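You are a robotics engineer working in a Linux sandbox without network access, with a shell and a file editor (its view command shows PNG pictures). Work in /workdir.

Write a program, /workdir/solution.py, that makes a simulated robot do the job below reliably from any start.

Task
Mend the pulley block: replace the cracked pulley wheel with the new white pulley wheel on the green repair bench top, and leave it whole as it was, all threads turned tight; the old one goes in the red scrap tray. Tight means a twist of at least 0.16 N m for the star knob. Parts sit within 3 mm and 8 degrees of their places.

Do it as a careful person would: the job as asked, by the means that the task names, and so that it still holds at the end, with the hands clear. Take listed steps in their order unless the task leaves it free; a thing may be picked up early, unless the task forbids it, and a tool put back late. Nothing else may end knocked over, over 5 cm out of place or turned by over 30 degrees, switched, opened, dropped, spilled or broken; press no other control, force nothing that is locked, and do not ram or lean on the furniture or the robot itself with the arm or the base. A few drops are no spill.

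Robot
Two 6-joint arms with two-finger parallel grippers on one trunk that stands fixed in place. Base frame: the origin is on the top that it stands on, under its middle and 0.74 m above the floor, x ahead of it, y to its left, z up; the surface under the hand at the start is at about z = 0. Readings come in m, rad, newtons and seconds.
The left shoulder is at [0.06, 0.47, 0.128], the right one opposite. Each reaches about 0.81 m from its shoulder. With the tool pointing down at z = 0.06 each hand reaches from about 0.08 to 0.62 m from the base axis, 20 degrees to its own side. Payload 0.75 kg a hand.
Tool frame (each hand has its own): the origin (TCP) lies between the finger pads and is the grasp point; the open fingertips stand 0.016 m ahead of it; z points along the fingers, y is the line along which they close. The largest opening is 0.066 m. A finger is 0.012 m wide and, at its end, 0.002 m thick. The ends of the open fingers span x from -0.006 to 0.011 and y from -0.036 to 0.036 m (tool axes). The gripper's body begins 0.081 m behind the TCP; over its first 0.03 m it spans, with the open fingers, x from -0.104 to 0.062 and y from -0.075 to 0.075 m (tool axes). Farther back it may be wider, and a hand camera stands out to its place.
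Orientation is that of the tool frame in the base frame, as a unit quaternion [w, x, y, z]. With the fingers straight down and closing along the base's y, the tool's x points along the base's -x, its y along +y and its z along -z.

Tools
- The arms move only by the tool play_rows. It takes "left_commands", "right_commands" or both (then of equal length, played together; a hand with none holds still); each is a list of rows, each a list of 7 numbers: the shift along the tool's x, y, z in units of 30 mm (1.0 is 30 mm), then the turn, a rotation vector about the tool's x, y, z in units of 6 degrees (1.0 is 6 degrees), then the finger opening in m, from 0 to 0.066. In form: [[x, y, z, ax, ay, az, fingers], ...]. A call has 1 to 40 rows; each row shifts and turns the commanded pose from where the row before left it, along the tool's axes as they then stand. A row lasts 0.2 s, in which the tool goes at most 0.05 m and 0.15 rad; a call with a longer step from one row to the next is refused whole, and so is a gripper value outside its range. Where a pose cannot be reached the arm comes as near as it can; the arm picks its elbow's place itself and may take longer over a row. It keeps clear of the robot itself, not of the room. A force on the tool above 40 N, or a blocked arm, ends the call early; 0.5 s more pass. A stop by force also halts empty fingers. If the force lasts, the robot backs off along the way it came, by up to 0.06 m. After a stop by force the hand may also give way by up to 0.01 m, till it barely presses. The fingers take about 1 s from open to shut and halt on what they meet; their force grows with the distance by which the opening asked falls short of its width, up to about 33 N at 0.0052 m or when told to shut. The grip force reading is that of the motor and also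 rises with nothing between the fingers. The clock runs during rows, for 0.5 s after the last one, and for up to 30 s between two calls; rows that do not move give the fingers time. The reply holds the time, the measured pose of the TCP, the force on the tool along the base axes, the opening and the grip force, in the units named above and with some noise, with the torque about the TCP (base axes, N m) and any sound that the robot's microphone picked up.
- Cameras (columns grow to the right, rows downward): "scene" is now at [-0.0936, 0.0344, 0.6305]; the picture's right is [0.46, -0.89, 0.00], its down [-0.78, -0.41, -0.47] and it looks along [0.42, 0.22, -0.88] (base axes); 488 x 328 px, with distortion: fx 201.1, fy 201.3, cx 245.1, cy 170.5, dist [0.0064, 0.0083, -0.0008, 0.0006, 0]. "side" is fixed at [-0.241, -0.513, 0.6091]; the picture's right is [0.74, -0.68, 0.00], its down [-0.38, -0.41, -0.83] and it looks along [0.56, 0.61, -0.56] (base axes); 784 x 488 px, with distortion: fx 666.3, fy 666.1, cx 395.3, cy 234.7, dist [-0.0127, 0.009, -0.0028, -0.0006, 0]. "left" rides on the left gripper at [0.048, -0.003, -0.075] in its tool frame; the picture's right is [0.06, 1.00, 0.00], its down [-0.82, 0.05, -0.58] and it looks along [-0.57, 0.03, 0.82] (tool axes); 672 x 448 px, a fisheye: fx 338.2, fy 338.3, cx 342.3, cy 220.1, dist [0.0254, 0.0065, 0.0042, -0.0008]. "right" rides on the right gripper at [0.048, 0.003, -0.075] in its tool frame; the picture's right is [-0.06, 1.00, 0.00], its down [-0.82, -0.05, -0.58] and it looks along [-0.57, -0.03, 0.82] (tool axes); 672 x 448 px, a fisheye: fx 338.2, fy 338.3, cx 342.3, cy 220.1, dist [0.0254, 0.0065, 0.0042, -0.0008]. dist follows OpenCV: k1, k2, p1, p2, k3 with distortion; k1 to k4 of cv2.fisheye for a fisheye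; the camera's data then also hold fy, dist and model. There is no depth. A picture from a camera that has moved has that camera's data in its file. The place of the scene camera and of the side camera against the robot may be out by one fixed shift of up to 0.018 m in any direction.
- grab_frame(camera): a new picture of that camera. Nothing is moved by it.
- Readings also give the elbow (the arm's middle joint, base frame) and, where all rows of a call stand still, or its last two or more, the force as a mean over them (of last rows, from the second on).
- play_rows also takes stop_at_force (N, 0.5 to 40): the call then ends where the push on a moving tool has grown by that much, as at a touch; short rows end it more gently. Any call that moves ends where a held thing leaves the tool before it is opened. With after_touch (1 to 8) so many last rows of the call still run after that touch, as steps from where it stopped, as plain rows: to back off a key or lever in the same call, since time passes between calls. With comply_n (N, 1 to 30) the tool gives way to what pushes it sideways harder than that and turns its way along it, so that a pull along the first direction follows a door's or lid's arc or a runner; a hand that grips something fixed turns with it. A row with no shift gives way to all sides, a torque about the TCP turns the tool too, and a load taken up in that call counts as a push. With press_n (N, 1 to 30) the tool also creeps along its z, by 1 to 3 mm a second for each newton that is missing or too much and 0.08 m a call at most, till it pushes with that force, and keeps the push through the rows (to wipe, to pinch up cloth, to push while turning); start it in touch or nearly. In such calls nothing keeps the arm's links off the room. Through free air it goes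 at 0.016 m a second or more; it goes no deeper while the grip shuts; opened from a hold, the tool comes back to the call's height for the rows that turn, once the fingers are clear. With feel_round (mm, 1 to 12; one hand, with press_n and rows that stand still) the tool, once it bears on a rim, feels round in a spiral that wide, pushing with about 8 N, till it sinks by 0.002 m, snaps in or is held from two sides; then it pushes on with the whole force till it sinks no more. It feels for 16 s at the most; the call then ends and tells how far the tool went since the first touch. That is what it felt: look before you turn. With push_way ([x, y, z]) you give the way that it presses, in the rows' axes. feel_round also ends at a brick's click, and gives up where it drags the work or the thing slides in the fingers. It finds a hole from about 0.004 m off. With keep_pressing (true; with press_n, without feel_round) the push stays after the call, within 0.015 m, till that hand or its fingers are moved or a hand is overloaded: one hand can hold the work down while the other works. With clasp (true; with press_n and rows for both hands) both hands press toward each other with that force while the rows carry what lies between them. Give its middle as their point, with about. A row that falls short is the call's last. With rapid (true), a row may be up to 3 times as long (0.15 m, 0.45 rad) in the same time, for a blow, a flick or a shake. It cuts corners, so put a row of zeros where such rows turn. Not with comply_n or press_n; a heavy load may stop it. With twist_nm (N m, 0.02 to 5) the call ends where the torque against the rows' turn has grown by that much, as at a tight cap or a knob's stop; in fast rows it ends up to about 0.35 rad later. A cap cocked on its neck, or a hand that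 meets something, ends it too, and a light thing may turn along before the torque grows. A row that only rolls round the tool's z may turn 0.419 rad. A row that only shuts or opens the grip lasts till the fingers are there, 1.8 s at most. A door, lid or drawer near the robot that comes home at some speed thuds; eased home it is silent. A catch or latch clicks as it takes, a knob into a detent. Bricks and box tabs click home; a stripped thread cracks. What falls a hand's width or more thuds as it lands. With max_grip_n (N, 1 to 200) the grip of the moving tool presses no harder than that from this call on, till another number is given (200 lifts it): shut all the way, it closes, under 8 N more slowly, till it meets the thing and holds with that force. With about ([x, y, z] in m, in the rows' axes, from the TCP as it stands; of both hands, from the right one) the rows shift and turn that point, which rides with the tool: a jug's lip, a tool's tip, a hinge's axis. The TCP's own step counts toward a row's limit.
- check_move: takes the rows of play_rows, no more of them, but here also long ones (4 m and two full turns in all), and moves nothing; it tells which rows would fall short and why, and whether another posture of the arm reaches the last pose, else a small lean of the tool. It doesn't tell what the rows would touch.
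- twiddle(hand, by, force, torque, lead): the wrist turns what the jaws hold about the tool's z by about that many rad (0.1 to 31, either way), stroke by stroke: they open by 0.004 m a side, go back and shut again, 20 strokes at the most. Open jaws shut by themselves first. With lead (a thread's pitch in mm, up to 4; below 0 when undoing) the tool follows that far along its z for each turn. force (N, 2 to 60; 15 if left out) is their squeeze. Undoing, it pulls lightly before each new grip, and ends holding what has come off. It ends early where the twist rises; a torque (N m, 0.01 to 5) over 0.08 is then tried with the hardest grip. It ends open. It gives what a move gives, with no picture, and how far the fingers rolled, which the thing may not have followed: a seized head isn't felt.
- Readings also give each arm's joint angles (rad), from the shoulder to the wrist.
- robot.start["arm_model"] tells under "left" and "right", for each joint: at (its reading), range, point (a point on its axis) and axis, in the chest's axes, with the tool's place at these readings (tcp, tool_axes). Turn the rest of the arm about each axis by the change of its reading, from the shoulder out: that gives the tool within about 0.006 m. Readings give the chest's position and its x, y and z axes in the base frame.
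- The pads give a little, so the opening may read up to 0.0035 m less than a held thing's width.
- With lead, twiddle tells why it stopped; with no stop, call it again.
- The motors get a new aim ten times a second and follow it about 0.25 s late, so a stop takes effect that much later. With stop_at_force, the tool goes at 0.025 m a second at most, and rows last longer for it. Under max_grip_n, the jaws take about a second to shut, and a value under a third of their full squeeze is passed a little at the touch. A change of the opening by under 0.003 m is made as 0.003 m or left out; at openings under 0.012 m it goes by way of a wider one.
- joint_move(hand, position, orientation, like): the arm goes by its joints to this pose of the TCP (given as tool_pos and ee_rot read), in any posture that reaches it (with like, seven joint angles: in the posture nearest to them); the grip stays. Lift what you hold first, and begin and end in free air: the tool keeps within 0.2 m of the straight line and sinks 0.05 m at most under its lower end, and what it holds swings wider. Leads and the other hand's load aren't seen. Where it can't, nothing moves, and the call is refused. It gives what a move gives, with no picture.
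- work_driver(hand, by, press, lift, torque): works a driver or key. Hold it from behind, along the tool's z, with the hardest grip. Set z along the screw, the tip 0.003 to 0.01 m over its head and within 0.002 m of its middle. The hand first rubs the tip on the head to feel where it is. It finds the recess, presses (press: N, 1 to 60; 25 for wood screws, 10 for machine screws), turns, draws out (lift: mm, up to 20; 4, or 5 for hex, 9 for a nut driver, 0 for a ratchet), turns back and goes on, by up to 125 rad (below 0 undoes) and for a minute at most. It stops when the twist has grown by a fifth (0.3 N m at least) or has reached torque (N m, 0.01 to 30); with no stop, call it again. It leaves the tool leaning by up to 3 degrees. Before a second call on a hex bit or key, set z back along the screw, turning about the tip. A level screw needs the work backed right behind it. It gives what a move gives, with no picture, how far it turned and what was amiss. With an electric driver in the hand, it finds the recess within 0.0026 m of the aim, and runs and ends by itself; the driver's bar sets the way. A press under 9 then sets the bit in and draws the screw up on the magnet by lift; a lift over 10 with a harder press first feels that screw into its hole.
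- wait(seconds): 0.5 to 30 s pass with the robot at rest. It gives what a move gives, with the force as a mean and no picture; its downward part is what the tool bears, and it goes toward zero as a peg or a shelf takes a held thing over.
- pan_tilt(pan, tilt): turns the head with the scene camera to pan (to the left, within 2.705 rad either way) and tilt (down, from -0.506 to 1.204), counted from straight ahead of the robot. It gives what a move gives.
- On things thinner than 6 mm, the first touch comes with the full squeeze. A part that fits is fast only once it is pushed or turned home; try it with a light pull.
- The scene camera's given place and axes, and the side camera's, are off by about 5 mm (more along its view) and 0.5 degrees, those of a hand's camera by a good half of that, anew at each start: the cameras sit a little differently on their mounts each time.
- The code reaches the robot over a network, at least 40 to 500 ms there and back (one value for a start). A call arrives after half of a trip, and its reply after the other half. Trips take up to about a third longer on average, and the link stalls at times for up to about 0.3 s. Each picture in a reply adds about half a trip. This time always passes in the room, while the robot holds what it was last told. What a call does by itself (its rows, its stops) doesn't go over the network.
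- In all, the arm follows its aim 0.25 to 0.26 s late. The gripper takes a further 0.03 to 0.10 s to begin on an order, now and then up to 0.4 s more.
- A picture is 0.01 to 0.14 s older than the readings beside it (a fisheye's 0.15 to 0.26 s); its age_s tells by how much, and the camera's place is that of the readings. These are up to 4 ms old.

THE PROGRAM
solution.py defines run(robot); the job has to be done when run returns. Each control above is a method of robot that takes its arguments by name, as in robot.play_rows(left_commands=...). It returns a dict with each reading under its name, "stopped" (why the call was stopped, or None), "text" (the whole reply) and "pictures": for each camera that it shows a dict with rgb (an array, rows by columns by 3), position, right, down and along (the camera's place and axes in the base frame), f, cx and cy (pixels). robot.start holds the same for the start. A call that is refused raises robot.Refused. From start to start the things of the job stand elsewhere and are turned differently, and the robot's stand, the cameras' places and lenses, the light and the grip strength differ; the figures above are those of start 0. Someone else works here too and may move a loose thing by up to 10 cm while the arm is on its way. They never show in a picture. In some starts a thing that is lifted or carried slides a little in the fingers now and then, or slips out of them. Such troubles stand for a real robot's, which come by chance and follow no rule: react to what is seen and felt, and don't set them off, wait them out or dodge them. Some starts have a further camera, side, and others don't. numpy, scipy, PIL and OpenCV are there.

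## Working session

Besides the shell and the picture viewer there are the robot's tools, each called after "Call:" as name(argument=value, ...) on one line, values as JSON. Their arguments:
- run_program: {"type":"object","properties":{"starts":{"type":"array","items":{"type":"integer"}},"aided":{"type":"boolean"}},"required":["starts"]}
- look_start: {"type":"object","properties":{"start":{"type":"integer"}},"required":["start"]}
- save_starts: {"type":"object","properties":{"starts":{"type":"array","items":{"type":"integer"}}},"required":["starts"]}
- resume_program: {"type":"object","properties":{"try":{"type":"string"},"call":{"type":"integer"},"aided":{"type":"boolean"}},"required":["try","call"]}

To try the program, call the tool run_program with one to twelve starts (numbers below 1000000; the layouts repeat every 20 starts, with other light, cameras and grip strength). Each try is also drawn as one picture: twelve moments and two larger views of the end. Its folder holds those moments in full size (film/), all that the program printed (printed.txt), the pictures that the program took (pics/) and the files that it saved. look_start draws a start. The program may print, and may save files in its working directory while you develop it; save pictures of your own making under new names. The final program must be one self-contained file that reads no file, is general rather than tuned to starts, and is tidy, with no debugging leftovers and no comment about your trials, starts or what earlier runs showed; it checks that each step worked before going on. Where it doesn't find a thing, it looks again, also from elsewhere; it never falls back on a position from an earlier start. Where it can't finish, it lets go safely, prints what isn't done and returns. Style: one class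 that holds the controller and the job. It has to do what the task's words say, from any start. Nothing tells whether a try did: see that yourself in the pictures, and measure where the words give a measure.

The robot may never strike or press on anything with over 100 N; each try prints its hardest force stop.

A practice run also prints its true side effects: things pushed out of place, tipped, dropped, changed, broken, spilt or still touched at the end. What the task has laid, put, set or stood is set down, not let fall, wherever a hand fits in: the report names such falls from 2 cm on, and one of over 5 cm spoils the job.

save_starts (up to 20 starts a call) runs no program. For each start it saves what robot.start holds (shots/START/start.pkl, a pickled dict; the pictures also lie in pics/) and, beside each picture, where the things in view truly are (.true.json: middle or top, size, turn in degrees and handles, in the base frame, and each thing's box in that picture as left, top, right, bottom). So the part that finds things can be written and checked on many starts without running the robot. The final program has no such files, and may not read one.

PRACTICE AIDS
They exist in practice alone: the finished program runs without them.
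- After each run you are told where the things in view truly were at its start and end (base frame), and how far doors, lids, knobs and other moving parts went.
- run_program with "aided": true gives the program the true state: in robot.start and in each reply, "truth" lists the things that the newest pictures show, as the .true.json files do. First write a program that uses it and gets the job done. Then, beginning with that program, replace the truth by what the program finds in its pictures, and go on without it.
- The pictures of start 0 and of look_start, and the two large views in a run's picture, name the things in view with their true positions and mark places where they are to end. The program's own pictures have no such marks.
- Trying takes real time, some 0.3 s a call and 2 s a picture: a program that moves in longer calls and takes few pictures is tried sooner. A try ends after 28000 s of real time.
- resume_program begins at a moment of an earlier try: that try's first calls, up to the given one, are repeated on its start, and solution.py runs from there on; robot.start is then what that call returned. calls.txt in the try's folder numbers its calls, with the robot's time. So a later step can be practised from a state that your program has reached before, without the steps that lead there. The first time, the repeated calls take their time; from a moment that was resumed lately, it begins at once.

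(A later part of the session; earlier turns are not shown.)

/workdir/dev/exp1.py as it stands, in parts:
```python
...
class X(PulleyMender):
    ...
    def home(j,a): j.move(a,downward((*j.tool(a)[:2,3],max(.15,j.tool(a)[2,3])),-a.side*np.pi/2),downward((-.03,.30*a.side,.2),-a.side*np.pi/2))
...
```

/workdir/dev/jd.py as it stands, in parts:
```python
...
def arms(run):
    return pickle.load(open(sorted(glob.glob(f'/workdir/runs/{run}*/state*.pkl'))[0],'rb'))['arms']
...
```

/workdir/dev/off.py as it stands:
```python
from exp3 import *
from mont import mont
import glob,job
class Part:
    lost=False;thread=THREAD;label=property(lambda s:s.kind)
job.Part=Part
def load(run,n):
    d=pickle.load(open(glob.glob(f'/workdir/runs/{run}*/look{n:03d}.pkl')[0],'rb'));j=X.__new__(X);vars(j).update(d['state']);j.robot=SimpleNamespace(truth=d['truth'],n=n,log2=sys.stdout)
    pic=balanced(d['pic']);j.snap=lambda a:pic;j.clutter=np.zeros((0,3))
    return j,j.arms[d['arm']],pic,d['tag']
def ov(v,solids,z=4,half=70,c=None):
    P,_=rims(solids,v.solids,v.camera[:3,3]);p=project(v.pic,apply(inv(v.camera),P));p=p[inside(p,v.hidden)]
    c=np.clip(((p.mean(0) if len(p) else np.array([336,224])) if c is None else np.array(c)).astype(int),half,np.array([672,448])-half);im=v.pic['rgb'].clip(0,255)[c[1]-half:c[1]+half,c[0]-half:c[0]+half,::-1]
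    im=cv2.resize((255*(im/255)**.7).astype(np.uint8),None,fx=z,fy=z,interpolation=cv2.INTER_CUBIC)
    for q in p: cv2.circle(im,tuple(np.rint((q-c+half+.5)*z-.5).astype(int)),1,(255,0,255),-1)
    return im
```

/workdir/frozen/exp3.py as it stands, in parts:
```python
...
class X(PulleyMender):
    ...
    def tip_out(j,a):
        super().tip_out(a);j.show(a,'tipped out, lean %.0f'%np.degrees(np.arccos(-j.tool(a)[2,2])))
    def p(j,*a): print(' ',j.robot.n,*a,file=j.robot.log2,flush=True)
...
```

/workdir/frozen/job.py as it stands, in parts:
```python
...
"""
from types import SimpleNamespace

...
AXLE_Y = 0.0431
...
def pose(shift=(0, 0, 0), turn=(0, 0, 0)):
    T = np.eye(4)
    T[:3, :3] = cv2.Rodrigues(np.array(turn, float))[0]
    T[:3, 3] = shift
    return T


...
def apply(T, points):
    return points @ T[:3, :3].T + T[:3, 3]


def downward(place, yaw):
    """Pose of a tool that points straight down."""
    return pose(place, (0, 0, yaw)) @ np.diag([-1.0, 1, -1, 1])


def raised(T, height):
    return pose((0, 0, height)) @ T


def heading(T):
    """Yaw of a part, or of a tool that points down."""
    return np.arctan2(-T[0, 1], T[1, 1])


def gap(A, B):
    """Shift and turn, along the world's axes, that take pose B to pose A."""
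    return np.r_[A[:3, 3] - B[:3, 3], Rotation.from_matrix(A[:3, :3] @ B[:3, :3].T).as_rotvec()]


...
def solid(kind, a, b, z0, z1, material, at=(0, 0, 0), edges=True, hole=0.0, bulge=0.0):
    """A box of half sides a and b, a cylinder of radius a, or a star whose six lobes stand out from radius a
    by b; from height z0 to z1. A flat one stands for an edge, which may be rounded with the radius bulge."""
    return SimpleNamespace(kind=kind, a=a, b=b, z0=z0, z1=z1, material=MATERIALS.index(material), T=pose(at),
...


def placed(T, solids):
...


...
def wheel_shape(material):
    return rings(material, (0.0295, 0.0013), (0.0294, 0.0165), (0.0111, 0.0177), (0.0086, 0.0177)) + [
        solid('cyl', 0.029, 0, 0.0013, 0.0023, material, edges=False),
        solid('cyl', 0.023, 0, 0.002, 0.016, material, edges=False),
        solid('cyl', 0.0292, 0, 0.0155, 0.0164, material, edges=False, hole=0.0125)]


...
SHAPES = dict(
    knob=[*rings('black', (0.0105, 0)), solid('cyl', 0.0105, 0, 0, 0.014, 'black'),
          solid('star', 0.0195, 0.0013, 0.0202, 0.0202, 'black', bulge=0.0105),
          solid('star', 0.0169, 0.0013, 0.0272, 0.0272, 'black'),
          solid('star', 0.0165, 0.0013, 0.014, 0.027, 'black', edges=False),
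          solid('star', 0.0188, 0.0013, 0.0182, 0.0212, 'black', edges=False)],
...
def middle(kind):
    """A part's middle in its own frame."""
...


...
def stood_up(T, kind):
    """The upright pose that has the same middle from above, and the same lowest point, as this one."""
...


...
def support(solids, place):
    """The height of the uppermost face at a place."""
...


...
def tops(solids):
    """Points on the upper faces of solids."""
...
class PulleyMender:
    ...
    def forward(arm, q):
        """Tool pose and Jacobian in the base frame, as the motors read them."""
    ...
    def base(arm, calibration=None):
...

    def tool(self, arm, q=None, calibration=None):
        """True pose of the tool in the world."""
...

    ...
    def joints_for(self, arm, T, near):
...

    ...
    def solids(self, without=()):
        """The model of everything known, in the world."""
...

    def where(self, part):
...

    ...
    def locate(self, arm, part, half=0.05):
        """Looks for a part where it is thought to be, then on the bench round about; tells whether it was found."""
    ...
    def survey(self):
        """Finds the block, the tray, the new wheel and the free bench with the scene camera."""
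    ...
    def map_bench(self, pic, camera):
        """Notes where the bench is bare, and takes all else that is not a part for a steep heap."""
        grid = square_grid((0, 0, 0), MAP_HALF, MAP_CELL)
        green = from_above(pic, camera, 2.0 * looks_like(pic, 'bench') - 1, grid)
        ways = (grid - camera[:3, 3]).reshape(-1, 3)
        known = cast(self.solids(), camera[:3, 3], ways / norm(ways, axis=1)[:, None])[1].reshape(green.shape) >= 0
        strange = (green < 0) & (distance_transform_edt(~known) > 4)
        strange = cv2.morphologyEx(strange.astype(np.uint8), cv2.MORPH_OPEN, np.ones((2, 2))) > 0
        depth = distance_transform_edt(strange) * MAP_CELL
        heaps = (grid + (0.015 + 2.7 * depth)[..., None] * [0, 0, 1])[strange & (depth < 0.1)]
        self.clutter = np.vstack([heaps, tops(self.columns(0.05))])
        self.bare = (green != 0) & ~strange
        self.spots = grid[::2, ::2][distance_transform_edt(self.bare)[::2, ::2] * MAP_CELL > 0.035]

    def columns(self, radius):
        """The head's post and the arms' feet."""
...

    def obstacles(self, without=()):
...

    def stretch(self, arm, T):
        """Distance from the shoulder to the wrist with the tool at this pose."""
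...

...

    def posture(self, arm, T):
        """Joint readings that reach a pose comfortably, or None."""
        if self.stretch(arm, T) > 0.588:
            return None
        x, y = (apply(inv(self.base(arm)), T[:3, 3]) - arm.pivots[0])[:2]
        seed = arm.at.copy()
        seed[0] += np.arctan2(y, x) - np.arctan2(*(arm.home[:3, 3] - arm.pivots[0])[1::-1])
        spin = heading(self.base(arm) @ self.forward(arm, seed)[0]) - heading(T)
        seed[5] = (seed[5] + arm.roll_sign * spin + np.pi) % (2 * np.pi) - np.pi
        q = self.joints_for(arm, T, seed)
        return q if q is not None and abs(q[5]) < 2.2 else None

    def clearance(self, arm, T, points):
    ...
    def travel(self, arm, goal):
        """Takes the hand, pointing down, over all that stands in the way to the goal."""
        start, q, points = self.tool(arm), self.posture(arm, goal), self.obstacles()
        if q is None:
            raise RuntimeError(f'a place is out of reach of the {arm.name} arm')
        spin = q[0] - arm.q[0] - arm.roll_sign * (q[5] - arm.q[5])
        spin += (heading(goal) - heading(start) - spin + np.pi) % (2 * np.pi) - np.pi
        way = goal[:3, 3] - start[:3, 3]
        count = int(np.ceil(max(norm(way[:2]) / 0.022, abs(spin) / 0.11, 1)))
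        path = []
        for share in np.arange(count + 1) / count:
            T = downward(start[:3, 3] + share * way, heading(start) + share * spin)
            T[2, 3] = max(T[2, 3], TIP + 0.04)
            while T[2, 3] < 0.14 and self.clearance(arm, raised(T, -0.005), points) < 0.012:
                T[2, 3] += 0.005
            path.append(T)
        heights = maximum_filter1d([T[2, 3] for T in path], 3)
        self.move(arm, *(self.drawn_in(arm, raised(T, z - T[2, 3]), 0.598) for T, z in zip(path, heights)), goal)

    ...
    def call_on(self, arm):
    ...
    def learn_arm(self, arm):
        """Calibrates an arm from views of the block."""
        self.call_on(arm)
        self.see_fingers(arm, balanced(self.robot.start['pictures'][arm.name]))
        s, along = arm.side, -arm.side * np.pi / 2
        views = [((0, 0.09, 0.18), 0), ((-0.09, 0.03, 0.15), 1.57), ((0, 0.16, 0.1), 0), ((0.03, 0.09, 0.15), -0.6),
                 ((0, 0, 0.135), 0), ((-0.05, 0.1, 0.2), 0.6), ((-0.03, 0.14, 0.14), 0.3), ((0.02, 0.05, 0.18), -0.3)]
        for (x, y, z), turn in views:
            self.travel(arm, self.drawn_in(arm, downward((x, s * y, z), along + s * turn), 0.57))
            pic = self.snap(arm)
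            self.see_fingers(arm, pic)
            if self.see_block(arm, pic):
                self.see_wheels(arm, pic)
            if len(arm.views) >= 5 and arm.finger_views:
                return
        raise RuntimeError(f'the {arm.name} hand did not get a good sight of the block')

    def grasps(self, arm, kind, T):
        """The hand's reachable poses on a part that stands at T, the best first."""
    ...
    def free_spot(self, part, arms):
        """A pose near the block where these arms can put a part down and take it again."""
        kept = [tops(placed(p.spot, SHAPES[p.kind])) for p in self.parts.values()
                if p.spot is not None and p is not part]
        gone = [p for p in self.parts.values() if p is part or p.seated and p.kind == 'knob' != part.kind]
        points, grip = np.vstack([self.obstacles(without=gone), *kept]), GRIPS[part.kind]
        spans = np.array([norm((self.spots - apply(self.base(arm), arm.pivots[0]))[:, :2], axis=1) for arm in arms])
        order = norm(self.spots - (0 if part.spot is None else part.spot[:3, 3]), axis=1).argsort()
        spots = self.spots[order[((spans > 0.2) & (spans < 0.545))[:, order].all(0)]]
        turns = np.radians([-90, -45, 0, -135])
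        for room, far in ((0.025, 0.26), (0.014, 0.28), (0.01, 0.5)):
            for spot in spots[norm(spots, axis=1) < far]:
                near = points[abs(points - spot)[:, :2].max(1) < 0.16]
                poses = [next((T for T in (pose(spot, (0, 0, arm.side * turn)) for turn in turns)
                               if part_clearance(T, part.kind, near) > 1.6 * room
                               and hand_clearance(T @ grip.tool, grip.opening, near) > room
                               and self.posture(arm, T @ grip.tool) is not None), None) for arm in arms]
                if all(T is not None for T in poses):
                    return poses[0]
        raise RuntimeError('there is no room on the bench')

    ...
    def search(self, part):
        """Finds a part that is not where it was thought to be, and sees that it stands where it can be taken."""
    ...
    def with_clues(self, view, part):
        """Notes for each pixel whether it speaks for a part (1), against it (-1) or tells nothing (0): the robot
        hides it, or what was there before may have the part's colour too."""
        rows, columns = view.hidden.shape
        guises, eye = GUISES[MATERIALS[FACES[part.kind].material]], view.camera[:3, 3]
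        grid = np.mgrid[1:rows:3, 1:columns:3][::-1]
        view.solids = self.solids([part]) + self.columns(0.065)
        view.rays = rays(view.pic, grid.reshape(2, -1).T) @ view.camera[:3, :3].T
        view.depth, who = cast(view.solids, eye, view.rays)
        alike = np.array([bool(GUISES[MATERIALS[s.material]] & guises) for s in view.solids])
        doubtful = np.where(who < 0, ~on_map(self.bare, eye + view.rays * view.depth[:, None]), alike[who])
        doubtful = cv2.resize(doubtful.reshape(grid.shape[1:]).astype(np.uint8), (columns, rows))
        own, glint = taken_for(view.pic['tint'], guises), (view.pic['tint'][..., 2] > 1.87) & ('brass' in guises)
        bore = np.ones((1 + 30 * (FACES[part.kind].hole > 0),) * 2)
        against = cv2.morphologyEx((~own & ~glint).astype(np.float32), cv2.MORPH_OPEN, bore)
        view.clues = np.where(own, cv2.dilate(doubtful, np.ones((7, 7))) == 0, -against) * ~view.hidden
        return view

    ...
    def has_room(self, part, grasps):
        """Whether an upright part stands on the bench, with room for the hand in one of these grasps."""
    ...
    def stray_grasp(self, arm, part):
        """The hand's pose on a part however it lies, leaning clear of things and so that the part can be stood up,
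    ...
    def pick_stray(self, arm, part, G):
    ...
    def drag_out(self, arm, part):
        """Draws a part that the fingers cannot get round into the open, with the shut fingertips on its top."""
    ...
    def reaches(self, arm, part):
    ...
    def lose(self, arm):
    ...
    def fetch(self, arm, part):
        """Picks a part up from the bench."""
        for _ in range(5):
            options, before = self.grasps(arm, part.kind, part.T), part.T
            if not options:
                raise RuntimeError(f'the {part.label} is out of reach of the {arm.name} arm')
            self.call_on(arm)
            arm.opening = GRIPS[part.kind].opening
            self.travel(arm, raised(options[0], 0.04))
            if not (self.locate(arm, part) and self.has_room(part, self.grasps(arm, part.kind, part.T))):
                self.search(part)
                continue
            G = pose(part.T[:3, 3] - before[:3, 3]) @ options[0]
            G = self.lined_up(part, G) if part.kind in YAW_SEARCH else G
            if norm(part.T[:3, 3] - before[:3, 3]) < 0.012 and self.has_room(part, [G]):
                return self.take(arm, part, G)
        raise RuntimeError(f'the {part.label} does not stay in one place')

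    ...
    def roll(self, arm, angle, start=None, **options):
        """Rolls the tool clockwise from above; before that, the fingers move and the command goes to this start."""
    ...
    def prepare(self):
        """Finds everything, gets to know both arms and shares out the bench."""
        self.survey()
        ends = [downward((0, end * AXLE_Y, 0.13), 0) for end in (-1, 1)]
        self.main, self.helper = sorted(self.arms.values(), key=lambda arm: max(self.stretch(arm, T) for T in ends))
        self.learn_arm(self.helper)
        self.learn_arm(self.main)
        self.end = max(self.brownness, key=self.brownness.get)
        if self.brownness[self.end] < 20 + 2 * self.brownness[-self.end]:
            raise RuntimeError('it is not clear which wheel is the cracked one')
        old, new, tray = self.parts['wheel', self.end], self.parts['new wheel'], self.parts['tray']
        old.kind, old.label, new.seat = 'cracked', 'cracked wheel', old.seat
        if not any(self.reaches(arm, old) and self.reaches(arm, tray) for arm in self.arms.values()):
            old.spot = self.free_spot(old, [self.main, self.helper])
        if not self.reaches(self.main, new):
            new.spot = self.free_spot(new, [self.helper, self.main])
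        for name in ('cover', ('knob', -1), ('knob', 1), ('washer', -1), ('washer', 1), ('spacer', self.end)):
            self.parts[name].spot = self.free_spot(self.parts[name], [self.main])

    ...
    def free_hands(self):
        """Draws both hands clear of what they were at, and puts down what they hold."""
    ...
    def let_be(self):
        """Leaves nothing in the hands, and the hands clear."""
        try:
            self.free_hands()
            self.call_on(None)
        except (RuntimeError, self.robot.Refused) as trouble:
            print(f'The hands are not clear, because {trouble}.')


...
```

View /workdir/view/a.png

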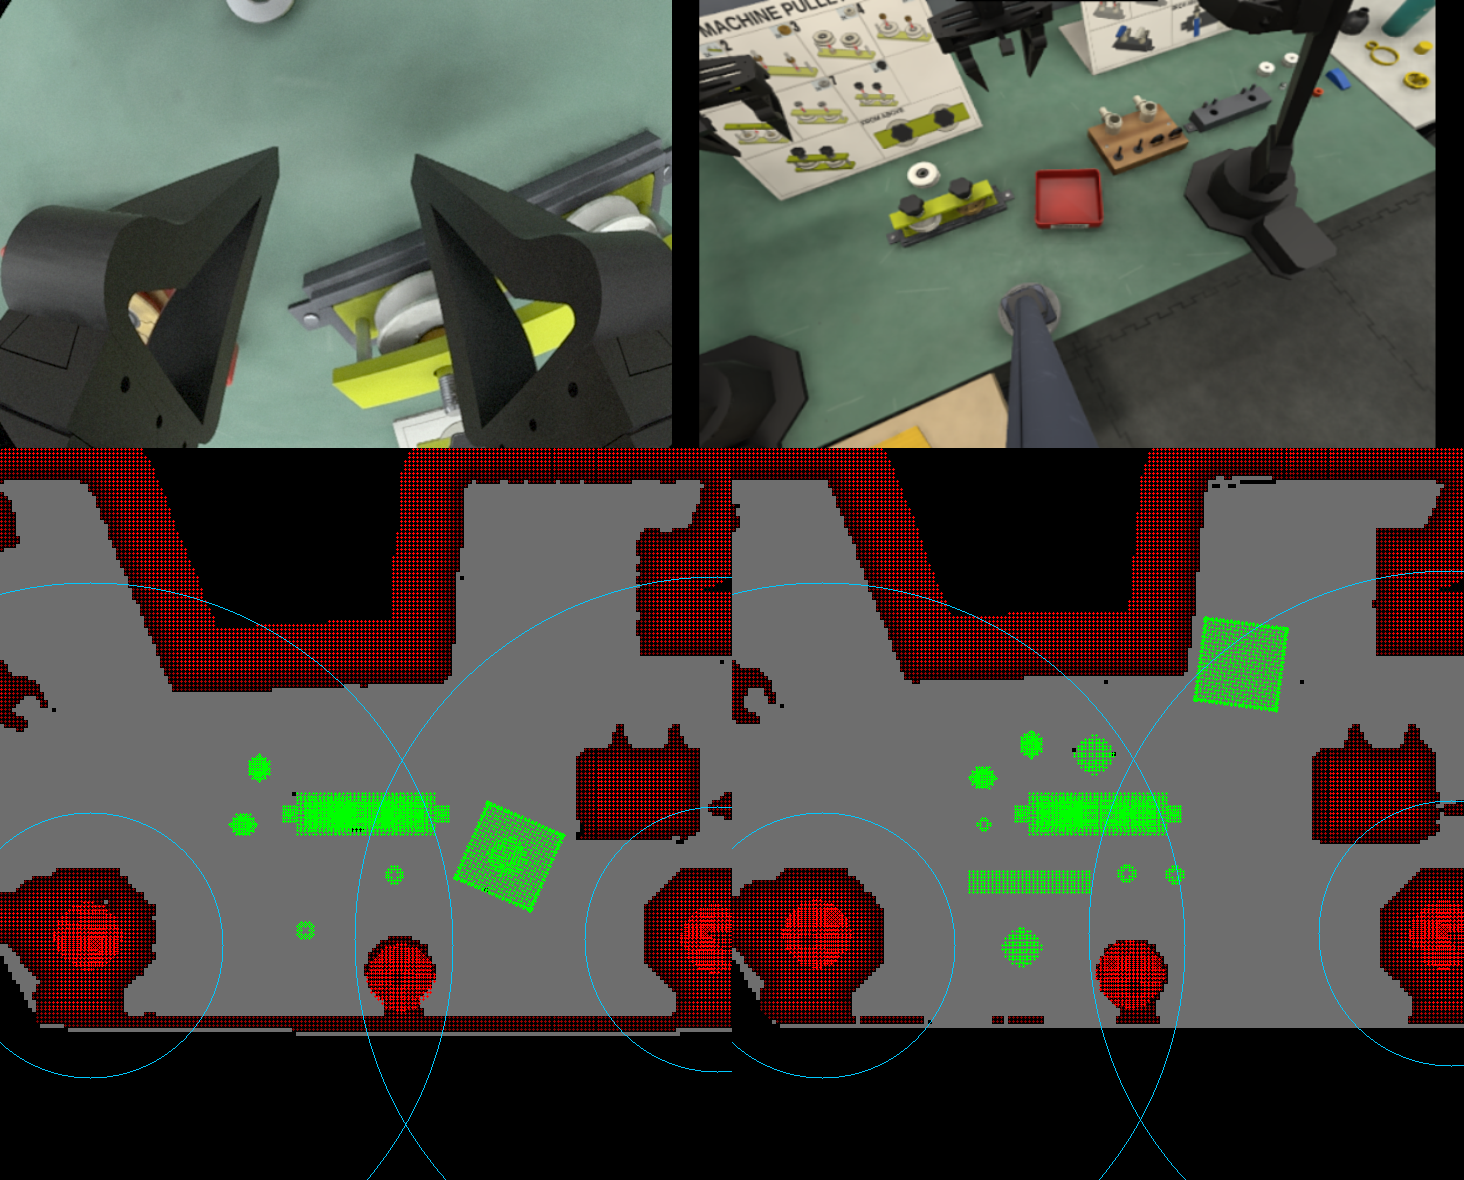

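```bash
cd /workdir/dev && python - <<'EOF'
from off import *
j,a,pic,tag=load('027_start85',66)
st=pickle.load(open('/workdir/runs/027_start85/state025.pkl','rb')) if glob.glob('/workdir/runs/027_start85/state025.pkl') else pickle.load(open(sorted(glob.glob('/workdir/runs/027_start85/state*'))[-1],'rb'))
j.clutter=st['clutter'];j.spots=st['spots']
f=open('/workdir/runs/027_start85/joints.pkl','rb');R=[]
try:
    while 1: R.append(pickle.load(f))
except EOFError: pass
for r in R[-4:]: print(r['n'],r['arm'],r['tag'],r['q'],r['tool'][:3,3])
r=[r for r in R if r['n']==72][0];a.q=r['q'];part=next(p for p in j.parts.values() if p.lost)
part.T=pose((-0.054,-0.068,0.0197),(0,0,np.radians(9)))@pose(turn=(0,np.pi/2,0))@pose(-middle('knob'))
part.in_hand=inv(raised(j.tool(a),-0.044))@part.T;a.held=part;a.width=0.0386
j.call_on=lambda a:None
def move(a,*goals,**k):
    q=a.q
    for G in goals:
        q2=j.joints_for(a,G,q);print(G[:3,3]*1e3,round(heading(G),2),round(j.stretch(a,G),3),q2);q=q if q2 is None else q2
    raise SystemExit
j.move=move
print(a.limits)
PulleyMender.tip_out(j,a)
EOF
```

```text
71 left play:grip:pick_stray [1.29 0.62 1.34 0.   1.18 1.42] [-0.05 -0.07  0.03]
72 left play:move:pick_stray [1.29 0.58 1.27 0.   1.3  1.41] [-0.05 -0.07  0.07]
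73 left play:move:rise [1.29 0.54 1.13 0.   1.49 1.41] [-0.05 -0.07  0.13]
74 left play:move:rise [1.29 0.53 1.12 0.   1.5  1.41] [-0.05 -0.07  0.13]
[[-3.05  3.05]
 [-1.82  1.22]
 [ 0.03  3.11]
 [-3.05  3.05]
 [-1.83  2.2 ]
 [-3.05  3.05]]
[-50.29 -67.73 112.69] 0.15 0.532 [1.29 0.53 1.19 0.   1.41 1.41]
[-48.75 -61.9  112.81] 0.04 0.527 [1.28 0.51 1.23 0.   1.4  1.3 ]
[-47.21 -56.06 112.93] -0.07 0.522 [1.28 0.49 1.26 0.   1.39 1.18]
[-45.68 -50.22 133.04] -0.18 0.525 [1.27 0.46 1.24 0.   1.44 1.06]
[-44.14 -44.39 133.16] -0.29 0.52 [1.26 0.44 1.27 0.   1.43 0.95]
[-42.61 -38.55 133.28] -0.4 0.516 [1.26 0.42 1.3  0.   1.42 0.83]
[-41.07 -32.71 133.39] -0.51 0.511 [1.25 0.41 1.33 0.   1.41 0.71]
[-39.53 -26.88 133.51] -0.62 0.506 [1.24 0.39 1.36 0.   1.4  0.6 ]
[-38.   -21.04 133.63] -0.73 0.502 [1.23 0.37 1.38 0.   1.39 0.48]
[-36.46 -15.2  133.75] -0.84 0.497 [1.23 0.35 1.41 0.   1.38 0.36]
[-34.92  -9.37 133.86] -0.95 0.493 [1.22 0.34 1.43 0.   1.37 0.25]
[-33.39  -3.53 143.98] -1.06 0.493 [1.21 0.31 1.44 0.   1.39 0.13]
[-31.85   2.31 144.1 ] -1.17 0.488 [1.2  0.3  1.46 0.   1.38 0.01]
[-30.32   8.14 144.21] -1.28 0.484 [ 1.2   0.28  1.48  0.    1.38 -0.11]
[-28.78  13.98 144.33] -1.39 0.48 [ 1.19  0.26  1.51  0.    1.37 -0.23]
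[-27.24  19.82 144.45] -1.5 0.475 [ 1.18  0.25  1.53  0.    1.36 -0.34]
[-25.71  25.65 144.56] -1.61 0.471 [ 1.17  0.23  1.55  0.    1.36 -0.46]
[-24.17  31.49 144.68] -1.72 0.467 [ 1.16  0.22  1.57  0.    1.35 -0.58]
[-22.63  37.33 144.8 ] -1.83 0.463 [ 1.15  0.2   1.6   0.    1.34 -0.7 ]
[-21.1   43.16 144.91] -1.94 0.459 [ 1.14  0.18  1.62  0.    1.34 -0.82]
[-19.56  49.   144.91] -2.05 0.455 [ 1.13  0.17  1.64  0.    1.33 -0.94]
[-18.03  54.84 144.91] -2.16 0.451 [ 1.12  0.15  1.66  0.    1.33 -1.06]
[-16.49  60.67 140.26] -2.27 0.444 [ 1.11  0.14  1.69  0.    1.31 -1.18]
[-14.95  66.51 140.38] -2.38 0.44 [ 1.1   0.13  1.71  0.    1.3  -1.3 ]
[-13.42  72.35 140.5 ] -2.49 0.436 [ 1.09  0.11  1.73  0.    1.3  -1.42]
[-11.88  78.18 140.62] -2.6 0.433 [ 1.08  0.1   1.74  0.    1.29 -1.54]
[-10.34  84.02 140.73] -2.71 0.429 [ 1.07  0.09  1.76  0.    1.29 -1.66]
[ -8.81  89.86 140.73] -2.82 0.425 [ 1.06  0.07  1.78  0.    1.28 -1.78]
[ -7.27  95.69 140.73] -2.93 0.421 [ 1.05  0.06  1.8   0.    1.28 -1.9 ]
[ -5.74 101.53 131.08] -3.04 0.413 [ 1.04  0.06  1.84  0.    1.25 -2.02]
[ -4.2  107.37 131.2 ] 3.13 0.409 [ 1.03  0.04  1.85  0.    1.24 -2.15]
[ -2.66 113.2  131.32] 3.02 0.406 [ 1.01  0.03  1.87  0.    1.24 -2.27]
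[ -1.13 119.04 131.32] 2.91 0.402 [ 1.    0.02  1.88  0.    1.24 -2.39]
[  0.41 124.88 131.32] 2.8 0.399 [ 0.99  0.    1.9   0.    1.23 -2.51]
[  1.95 130.71  91.43] 2.69 0.376 [ 0.97  0.04  2.    0.    1.1  -2.64]
[  3.48 136.55  86.55] 2.58 0.371 [ 0.96  0.04  2.02  0.    1.08 -2.76]
[  5.02 142.39  81.67] 2.47 0.365 [ 0.95  0.03  2.04  0.    1.06 -2.88]
[  6.55 148.22  77.02] 2.36 0.36 [ 0.93  0.03  2.06  0.    1.04 -3.01]
[  8.09 154.06  77.02] 2.25 0.356 None
[  9.63 159.9   77.02] 2.14 0.353 None
[ 11.16 165.73  72.37] 2.03 0.348 None
[ 12.7  171.57  72.48] 1.92 0.345 None
[ 14.24 177.41  72.6 ] 1.81 0.341 None
[ 15.77 183.24  72.72] 1.7 0.338 None
[ 17.31 189.08  72.84] 1.59 0.336 None
[ 18.84 194.92  72.95] 1.48 0.333 None
[ 20.38 200.75  73.07] 1.37 0.33 None
[ 21.92 206.59  73.19] 1.26 0.327 None
[ 23.45 212.43  73.3 ] 1.15 0.325 None
[ 24.99 218.26  73.42] 1.04 0.322 None
[ 26.53 224.1   73.54] 0.93 0.32 None
[ 28.06 229.94  73.65] 0.82 0.317 None
[ 29.6  235.77  73.77] 0.71 0.315 None
[ 31.13 241.61  73.89] 0.6 0.313 None
[ 32.67 247.45  74.  ] 0.49 0.311 None
[ 34.21 253.28  74.12] 0.38 0.309 None
[ 35.74 259.12  74.24] 0.27 0.308 None
[ 37.28 264.96  74.35] 0.16 0.306 None
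[ 38.82 270.79  74.47] 0.05 0.304 None
[ 40.35 276.63  74.59] -0.06 0.303 None
[ 41.89 282.47  74.7 ] -0.17 0.301 None
[ 43.42 288.3   74.82] -0.28 0.3 None
[ 44.96 294.14  74.94] -0.39 0.299 None
[ 46.5  299.98  75.06] -0.5 0.298 [ 0.44 -0.17  2.31  0.    1.01 -0.07]
[ 48.03 305.81  75.17] -0.61 0.297 [ 0.42 -0.18  2.31  0.    1.01 -0.21]
[ 49.57 311.65  75.29] -0.72 0.297 [ 0.4  -0.18  2.31  0.    1.01 -0.34]
[ 51.11 317.49  75.41] -0.83 0.296 [ 0.37 -0.18  2.31  0.    1.01 -0.47]
[ 52.64 323.32  75.52] -0.94 0.295 [ 0.35 -0.19  2.32  0.    1.01 -0.61]
[ 54.18 329.16  75.52] -1.05 0.295 [ 0.33 -0.19  2.32  0.    1.01 -0.74]
[ 54.18 329.16  75.52] -1.05 0.215 [-0.09 -0.34  2.61  0.84  0.77 -1.74]
```

```bash
cd /workdir/dev && cat fake.py
```

```text
# offline check of the planning on the saved starts
from dbg import *
from mont import mont
import time
class R:
    Refused=Exception
    def __init__(s,n): s.start=pickle.load(open(f'/workdir/shots/{n}/start.pkl','rb'))
    def pan_tilt(s,**k): return s.start
    def grab_frame(s,camera): return s.start
ims=[]
for n in map(int,sys.argv[1:]):
    j=PulleyMender(R(n));j.survey();t0=time.time()
    ends = [downward((0, end * AXLE_Y, 0.13), 0) for end in (-1, 1)]
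    m,h=sorted(j.arms.values(), key=lambda arm: max(j.stretch(arm, T) for T in ends));P=j.parts;far=-m.side
    P['wheel',-1].kind='cracked';j.main,j.helper,j.end=m,h,-1;P['new wheel'].seat=P['wheel',-1].seat;j.plan_spots()
    for k,arms in [(k,[m]) for k in(('knob',far),('knob',-far),('washer',far),('washer',-far),'cover',('spacer',-1))]+[(k,[m,h]) for k in(('wheel',-1),'new wheel') if P[k].spot is not None]:
        try: P[k].T=j.free_spot(P[k],arms);P[k].seated=False;P[k].spot=None
        except Trouble: print('no room',k)
    g=[(len(j.grasps(a,'wheel',P['new wheel'].T)),round(float(j.stretch(a,downward(P['tray'].T[:3,3]+[0,0,.1],0))),2)) for a in(m,h)]
    print(n,m.name,max(j.stretch(m,T) for T in ends),g,m.roll_sign,time.time()-t0)
    im=np.full((330,450,3),255,np.uint8);px=lambda p:(int(225-p[1]*500),int(160-p[0]*500))
    for p in j.spots: cv2.circle(im,px(p),0,(0,200,0),1)
    for p in j.obstacles(): cv2.circle(im,px(p),1,(int(min(255,p[2]*2000)),0,int(max(0,255-p[2]*2000))),-1)
    ims.append(im)
mont(ims,'/workdir/view/a.png',4,1,None,sys.argv[1:])
```

```bash
cd /workdir && python - <<'EOF'
s=open('job.py').read()
def rep(a,b,n=1):
    global s
    assert s.count(a)==n,(s.count(a),a)
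    s=s.replace(a,b)
rep('''    def posture(self, arm, T):
        """Joint readings that reach a pose comfortably, or None."""
        if self.stretch(arm, T) > 0.588:
            return None
        x, y = (apply(inv(self.base(arm)), T[:3, 3]) - arm.pivots[0])[:2]
        seed = arm.at.copy()
        seed[0] += np.arctan2(y, x) - np.arctan2(*(arm.home[:3, 3] - arm.pivots[0])[1::-1])
        spin = heading(self.base(arm) @ self.forward(arm, seed)[0]) - heading(T)
        seed[5] = (seed[5] + arm.roll_sign * spin + np.pi) % (2 * np.pi) - np.pi
        q = self.joints_for(arm, T, seed)
        return q if q is not None and abs(q[5]) < 2.2 else None
''','''    def facing(self, arm, T, roll=0.0):
        """Joint readings whose first and last bring a tool that points down in line with T, near this roll."""
        x, y = (apply(inv(self.base(arm)), T[:3, 3]) - arm.pivots[0])[:2]
        q = arm.at.copy()
        q[0] += np.arctan2(y, x) - np.arctan2(*(arm.home[:3, 3] - arm.pivots[0])[1::-1])
        spin = heading(self.base(arm) @ self.forward(arm, q)[0]) - heading(T)
        q[5] = roll + wrapped(q[5] + arm.roll_sign * spin - roll)
        return q

    def posture(self, arm, T):
        """Joint readings that reach a pose comfortably, or None."""
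        seed = self.facing(arm, T)
        q = self.joints_for(arm, T, seed) if 0.2 < self.stretch(arm, T) < 0.588 and abs(seed[5]) < 2.6 else None
        return q if q is not None and abs(q[5]) < 2.2 else None
''')
rep('''        start, q, points = self.tool(arm), self.posture(arm, goal), self.obstacles()
        if q is None:
            raise RuntimeError(f'a place is out of reach of the {arm.name} arm')
        spin = q[0] - arm.q[0] - arm.roll_sign * (q[5] - arm.q[5])
        spin += (heading(goal) - heading(start) - spin + np.pi) % (2 * np.pi) - np.pi
''','''        start, points = self.tool(arm), self.obstacles()
        if self.posture(arm, goal) is None:
            raise RuntimeError(f'a place is out of reach of the {arm.name} arm')
        turns = self.facing(arm, goal) - self.facing(arm, start, arm.q[5])
        spin = turns[0] - arm.roll_sign * turns[5]
        spin += wrapped(heading(goal) - heading(start) - spin)
''')
rep('''def gap(A, B):''','''def wrapped(angle):
    return (angle + np.pi) % (2 * np.pi) - np.pi


def gap(A, B):''')
rep('''        solid('cyl', 0.023, 0, 0.002, 0.016, material, edges=False),
''','''        solid('cyl', 0.023, 0, 0.002, 0.016, material, edges=False),
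        solid('cyl', 0.0111, 0, 0.016, 0.0175, 'steel', edges=False, hole=0.005),
''')
rep("tops(self.columns(0.05))","tops(self.columns(0.032))")
rep("self.columns(0.065)","self.columns(0.05)")
rep('''            self.call_on(arm)
            G, room = self.stray_grasp(arm, part)
            if room < 0.002 and part.kind != 'knob' and stood_up(part.T, part.kind)[2, 3] < 0.007:
                self.drag_out(arm, part)
            else:
                self.pick_stray(arm, part, G)
                self.tip_out(arm)
        raise RuntimeError(f'the {part.label} does not come to stand on the bench')
''','''            self.bring_out(arm, part)
        raise RuntimeError(f'the {part.label} does not come to stand on the bench')

    def bring_out(self, arm, part):
        """Gets a part out into the open from where it lies; it has to be sought again after that."""
        part.lost = True
        self.call_on(arm)
        G, room = self.stray_grasp(arm, part)
        if room < 0.002 and part.kind != 'knob' and stood_up(part.T, part.kind)[2, 3] < 0.007:
            self.drag_out(arm, part)
        else:
            self.pick_stray(arm, part, G)
            self.tip_out(arm)
''')
rep('''            if not (self.locate(arm, part) and self.has_room(part, self.grasps(arm, part.kind, part.T))):
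                self.search(part)
                continue
''','''            seen = self.locate(arm, part)
            if not (seen and self.has_room(part, self.grasps(arm, part.kind, part.T))):
                if seen and self.reaches(arm, part):
                    self.bring_out(arm, part)
                self.search(part)
                continue
''')
rep('''                if p.spot is not None and p is not part]
''','''                if p.spot is not None and p is not part]
        kept += [tops(placed(T, SHAPES['wheel'])) for T in self.exchange if len(arms) == 1]
''')
rep('''        if not any(self.reaches(arm, old) and self.reaches(arm, tray) for arm in self.arms.values()):
            old.spot = self.free_spot(old, [self.main, self.helper])
        if not self.reaches(self.main, new):
            new.spot = self.free_spot(new, [self.helper, self.main])
''','''        self.share_bench()

    def share_bench(self):
        """Keeps a place free for passing parts from hand to hand, and one for each part that is laid aside."""
        self.exchange = []
        with suppress(RuntimeError):
            self.exchange = [self.free_spot(self.parts['new wheel'], [self.helper, self.main])]
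''')
rep("old, new, tray = self.parts['wheel', self.end], self.parts['new wheel'], self.parts['tray']\n        old.kind, old.label, new.seat =","old = self.parts['wheel', self.end]\n        old.kind, old.label, self.parts['new wheel'].seat =")
rep("from types import SimpleNamespace","from contextlib import suppress\nfrom types import SimpleNamespace")
open('job.py','w').write(s)
EOF
cat > dev/fake.py <<'EOF'
# offline check of the planning on the saved starts
from dbg import *
import time
class R:
    Refused=Exception
    def __init__(s,n): s.start=pickle.load(open(f'/workdir/shots/{n}/start.pkl','rb'))
    def pan_tilt(s,**k): return s.start
    def grab_frame(s,camera): return s.start
ims=[]
for n in map(int,sys.argv[1:]):
    j=PulleyMender(R(n));j.call_on=lambda a:None
    try: j.survey()
    except RuntimeError as e: print(n,e);continue
    t0=time.time()
    ends = [downward((0, end * AXLE_Y, 0.13), 0) for end in (-1, 1)]
    m,h=sorted(j.arms.values(), key=lambda arm: max(j.stretch(arm, T) for T in ends));P=j.parts;far=-m.side
    P['wheel',-1].kind='cracked';j.main,j.helper,j.end=m,h,-1;P['new wheel'].seat=P['wheel',-1].seat;out=[]
    try: j.share_bench()
    except RuntimeError as e: out.append('PLAN '+str(e))
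    t1=time.time()-t0
    for k in(('knob',far),('knob',-far),('washer',far),('washer',-far),'cover',('spacer',-1)):
        try: P[k].T=j.free_spot(P[k],[m]);P[k].seated=False;P[k].spot=None
        except RuntimeError: out.append(f'no room {k}')
    need=[not any(j.reaches(a,P['wheel',-1]) and j.reaches(a,P['tray']) for a in (m,h)),not j.reaches(m,P['new wheel'])]
    for k in (('wheel',-1),'new wheel'):
        try: out.append(np.round(j.free_spot(P[k],[m,h])[:2,3]*1e3))
        except RuntimeError: out.append(f'no room {k}')
    print(n,m.name,'need',need,[np.round(T[:2,3]*1e3) for T in j.exchange],out,round(t1,1),flush=True)
    im=np.full((330,360,3),255,np.uint8);px=lambda p:(int(180-p[1]*500),int(160-p[0]*500))
    for p in j.spots: cv2.circle(im,px(p),0,(0,200,0),1)
    for p in j.obstacles(): cv2.circle(im,px(p),1,(int(min(255,p[2]*2000)),0,int(max(0,255-p[2]*2000))),-1)
    for T in j.exchange: cv2.circle(im,px(T[:3,3]),14,(0,0,0),1)
    cv2.putText(im,str(n),(5,20),0,.7,(0,0,0),2);ims.append(im)
ims+=[ims[0]*0]*(-len(ims)%5)
cv2.imwrite('/workdir/view/a.png',np.vstack([np.hstack(ims[i:i+5]) for i in range(0,len(ims),5)]))
EOF
cd dev && time python fake.py $(seq 0 19)
```

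```text
0 left need [False, False] [array([-102.,   -6.])] [array([-102.,   -6.]), array([-102.,   -6.])] 2.8
1 left need [False, False] [array([-102.,    6.])] [array([-102.,   -6.]), array([-102.,   -6.])] 3.2
2 left need [False, False] [array([-102.,   -6.])] [array([-102.,   -6.]), array([-102.,   -6.])] 2.8
3 left need [False, False] [array([-102.,    6.])] [array([-102.,    6.]), array([-102.,    6.])] 3.0
4 left need [False, False] [array([-102.,   -6.])] [array([-102.,   -6.]), array([-102.,   -6.])] 2.1
5 left need [False, False] [array([-102.,   -6.])] [array([-114.,   -6.]), array([-114.,   -6.])] 3.5
6 left need [False, False] [array([-102.,   -6.])] [array([-90.,  -6.]), array([-90.,  -6.])] 2.4
7 left need [False, False] [array([-102.,   -6.])] [array([-102.,   -6.]), array([-102.,   -6.])] 2.8
8 left need [False, False] [array([  66., -138.])] [array([-90., -66.]), array([  66., -138.])] 3.3
9 left need [False, False] [array([-102.,    6.])] [array([-102.,    6.]), array([-102.,    6.])] 2.7
10 left need [False, False] [array([-102.,   -6.])] [array([-90.,  -6.]), array([-90.,  -6.])] 2.7
11 left need [True, False] [array([-102.,  -42.])] [array([-102.,  -42.]), array([-102.,  -42.])] 3.2
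12 left need [False, False] [array([-102.,    6.])] [array([-102.,    6.]), array([-102.,    6.])] 2.8
13 right need [False, False] [array([-102.,    6.])] [array([-90.,  -6.]), array([-102.,    6.])] 2.8
14 left need [False, False] [array([-102.,   -6.])] [array([-102.,   -6.]), array([-102.,   -6.])] 2.6
15 right need [False, True] [array([-102.,    6.])] [array([-102.,    6.]), array([-102.,    6.])] 5.1
16 left need [False, False] [array([-102.,    6.])] [array([-102.,    6.]), array([-102.,    6.])] 3.0
17 left need [False, False] [array([-102.,   -6.])] [array([-102.,   -6.]), array([-102.,   -6.])] 2.9
18 left need [False, False] [array([-102.,  -18.])] ["no room ('wheel', -1)", array([-102.,  -18.])] 2.7
19 left need [True, False] [array([-102.,  -42.])] [array([-102.,  -42.]), array([-102.,  -42.])] 3.4
real	1m56.317s
user	1m53.838s
sys	0m1.278s
```

View /workdir/view/a.png

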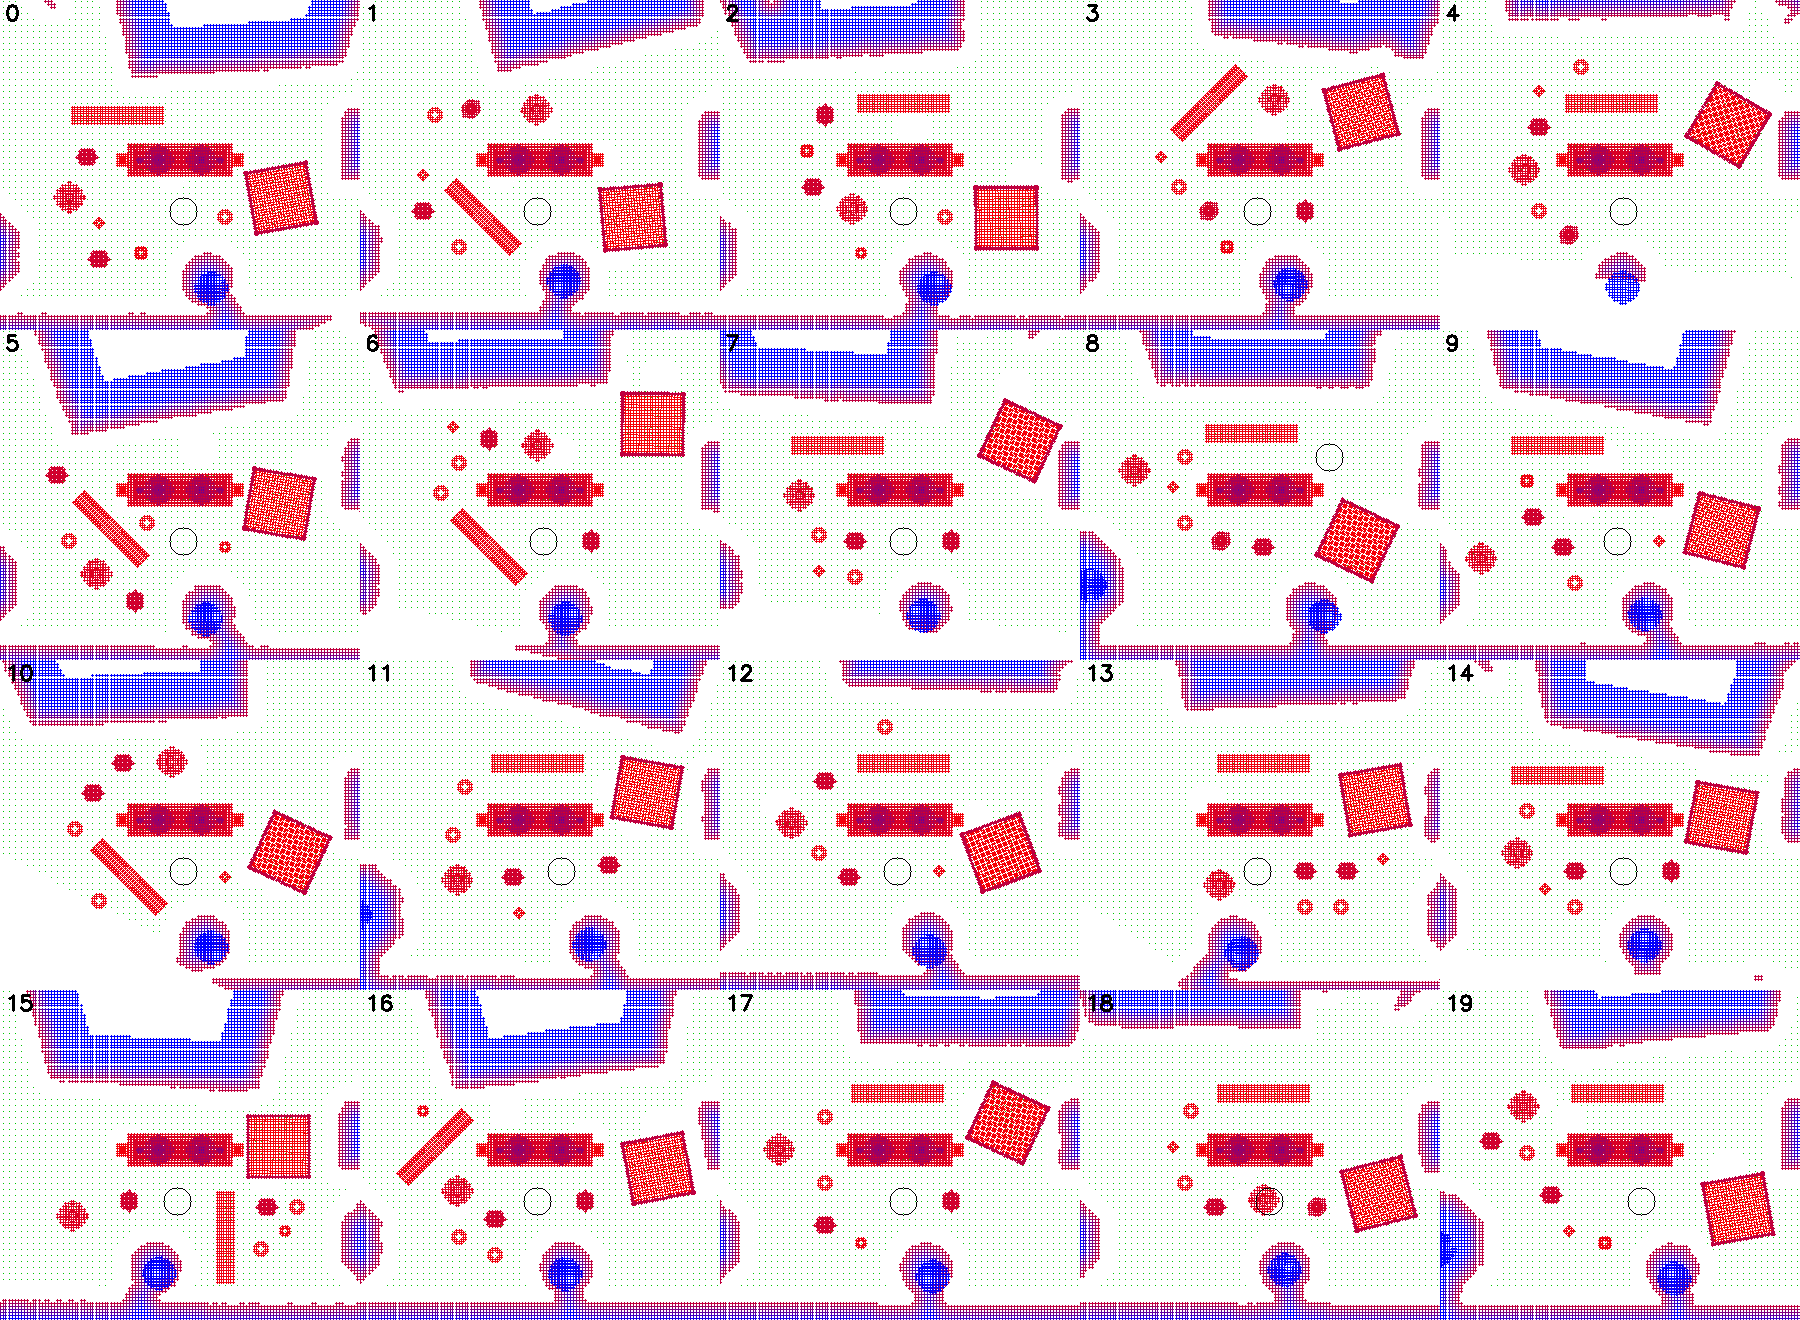

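```bash
cd /workdir && python - <<'EOF'
s=open('job.py').read()
def rep(a,b,n=1):
    global s
    assert s.count(a)==n,(s.count(a),a)
    s=s.replace(a,b)
rep("[self.free_spot(self.parts['new wheel'], [self.helper, self.main])]","[self.free_spot(self.parts['wheel', self.end], [self.main, self.helper])]")
rep('''        """Leaves nothing in the hands, and the hands clear."""
        try:
            self.free_hands()
            self.call_on(None)
''','''        """Leaves nothing in the hands, and the hands clear; what finds no free place is put down where it is."""
        with suppress(RuntimeError, self.robot.Refused):
            self.free_hands()
        try:
            for arm in (arm for arm in self.arms.values() if arm.held):
                T = stood_up(self.where(arm.held), arm.held.kind)
                floor = support(self.solids([arm.held]), T[:3, 3])
                with suppress(RuntimeError):
                    self.move(arm, raised(self.tool(arm), floor - T[2, 3]), step=0.008, stop_at_force=15)
                self.lose(arm)
            self.free_hands()
            self.call_on(None)
''')
open('job.py','w').write(s)
EOF
cd dev && python fake.py 18 11 19 15 8; awk 'length>120{print FILENAME": "FNR}' ../job.py
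```

```text
18 left need [False, False] [array([ 90., -54.])] [array([ 90., -54.]), array([-90., -18.])] 3.1
11 left need [True, False] [array([-102.,  -42.])] [array([-102.,  -42.]), array([-102.,  -42.])] 3.4
19 left need [True, False] [array([-102.,  -42.])] [array([-102.,  -42.]), array([-102.,  -42.])] 3.6
15 right need [False, True] [array([-102.,    6.])] [array([-102.,    6.]), array([-102.,    6.])] 5.5
8 left need [False, False] [array([-102.,  -66.])] [array([-102.,  -66.]), 'no room new wheel'] 3.1
../job.py: 148
../job.py: 1368
```

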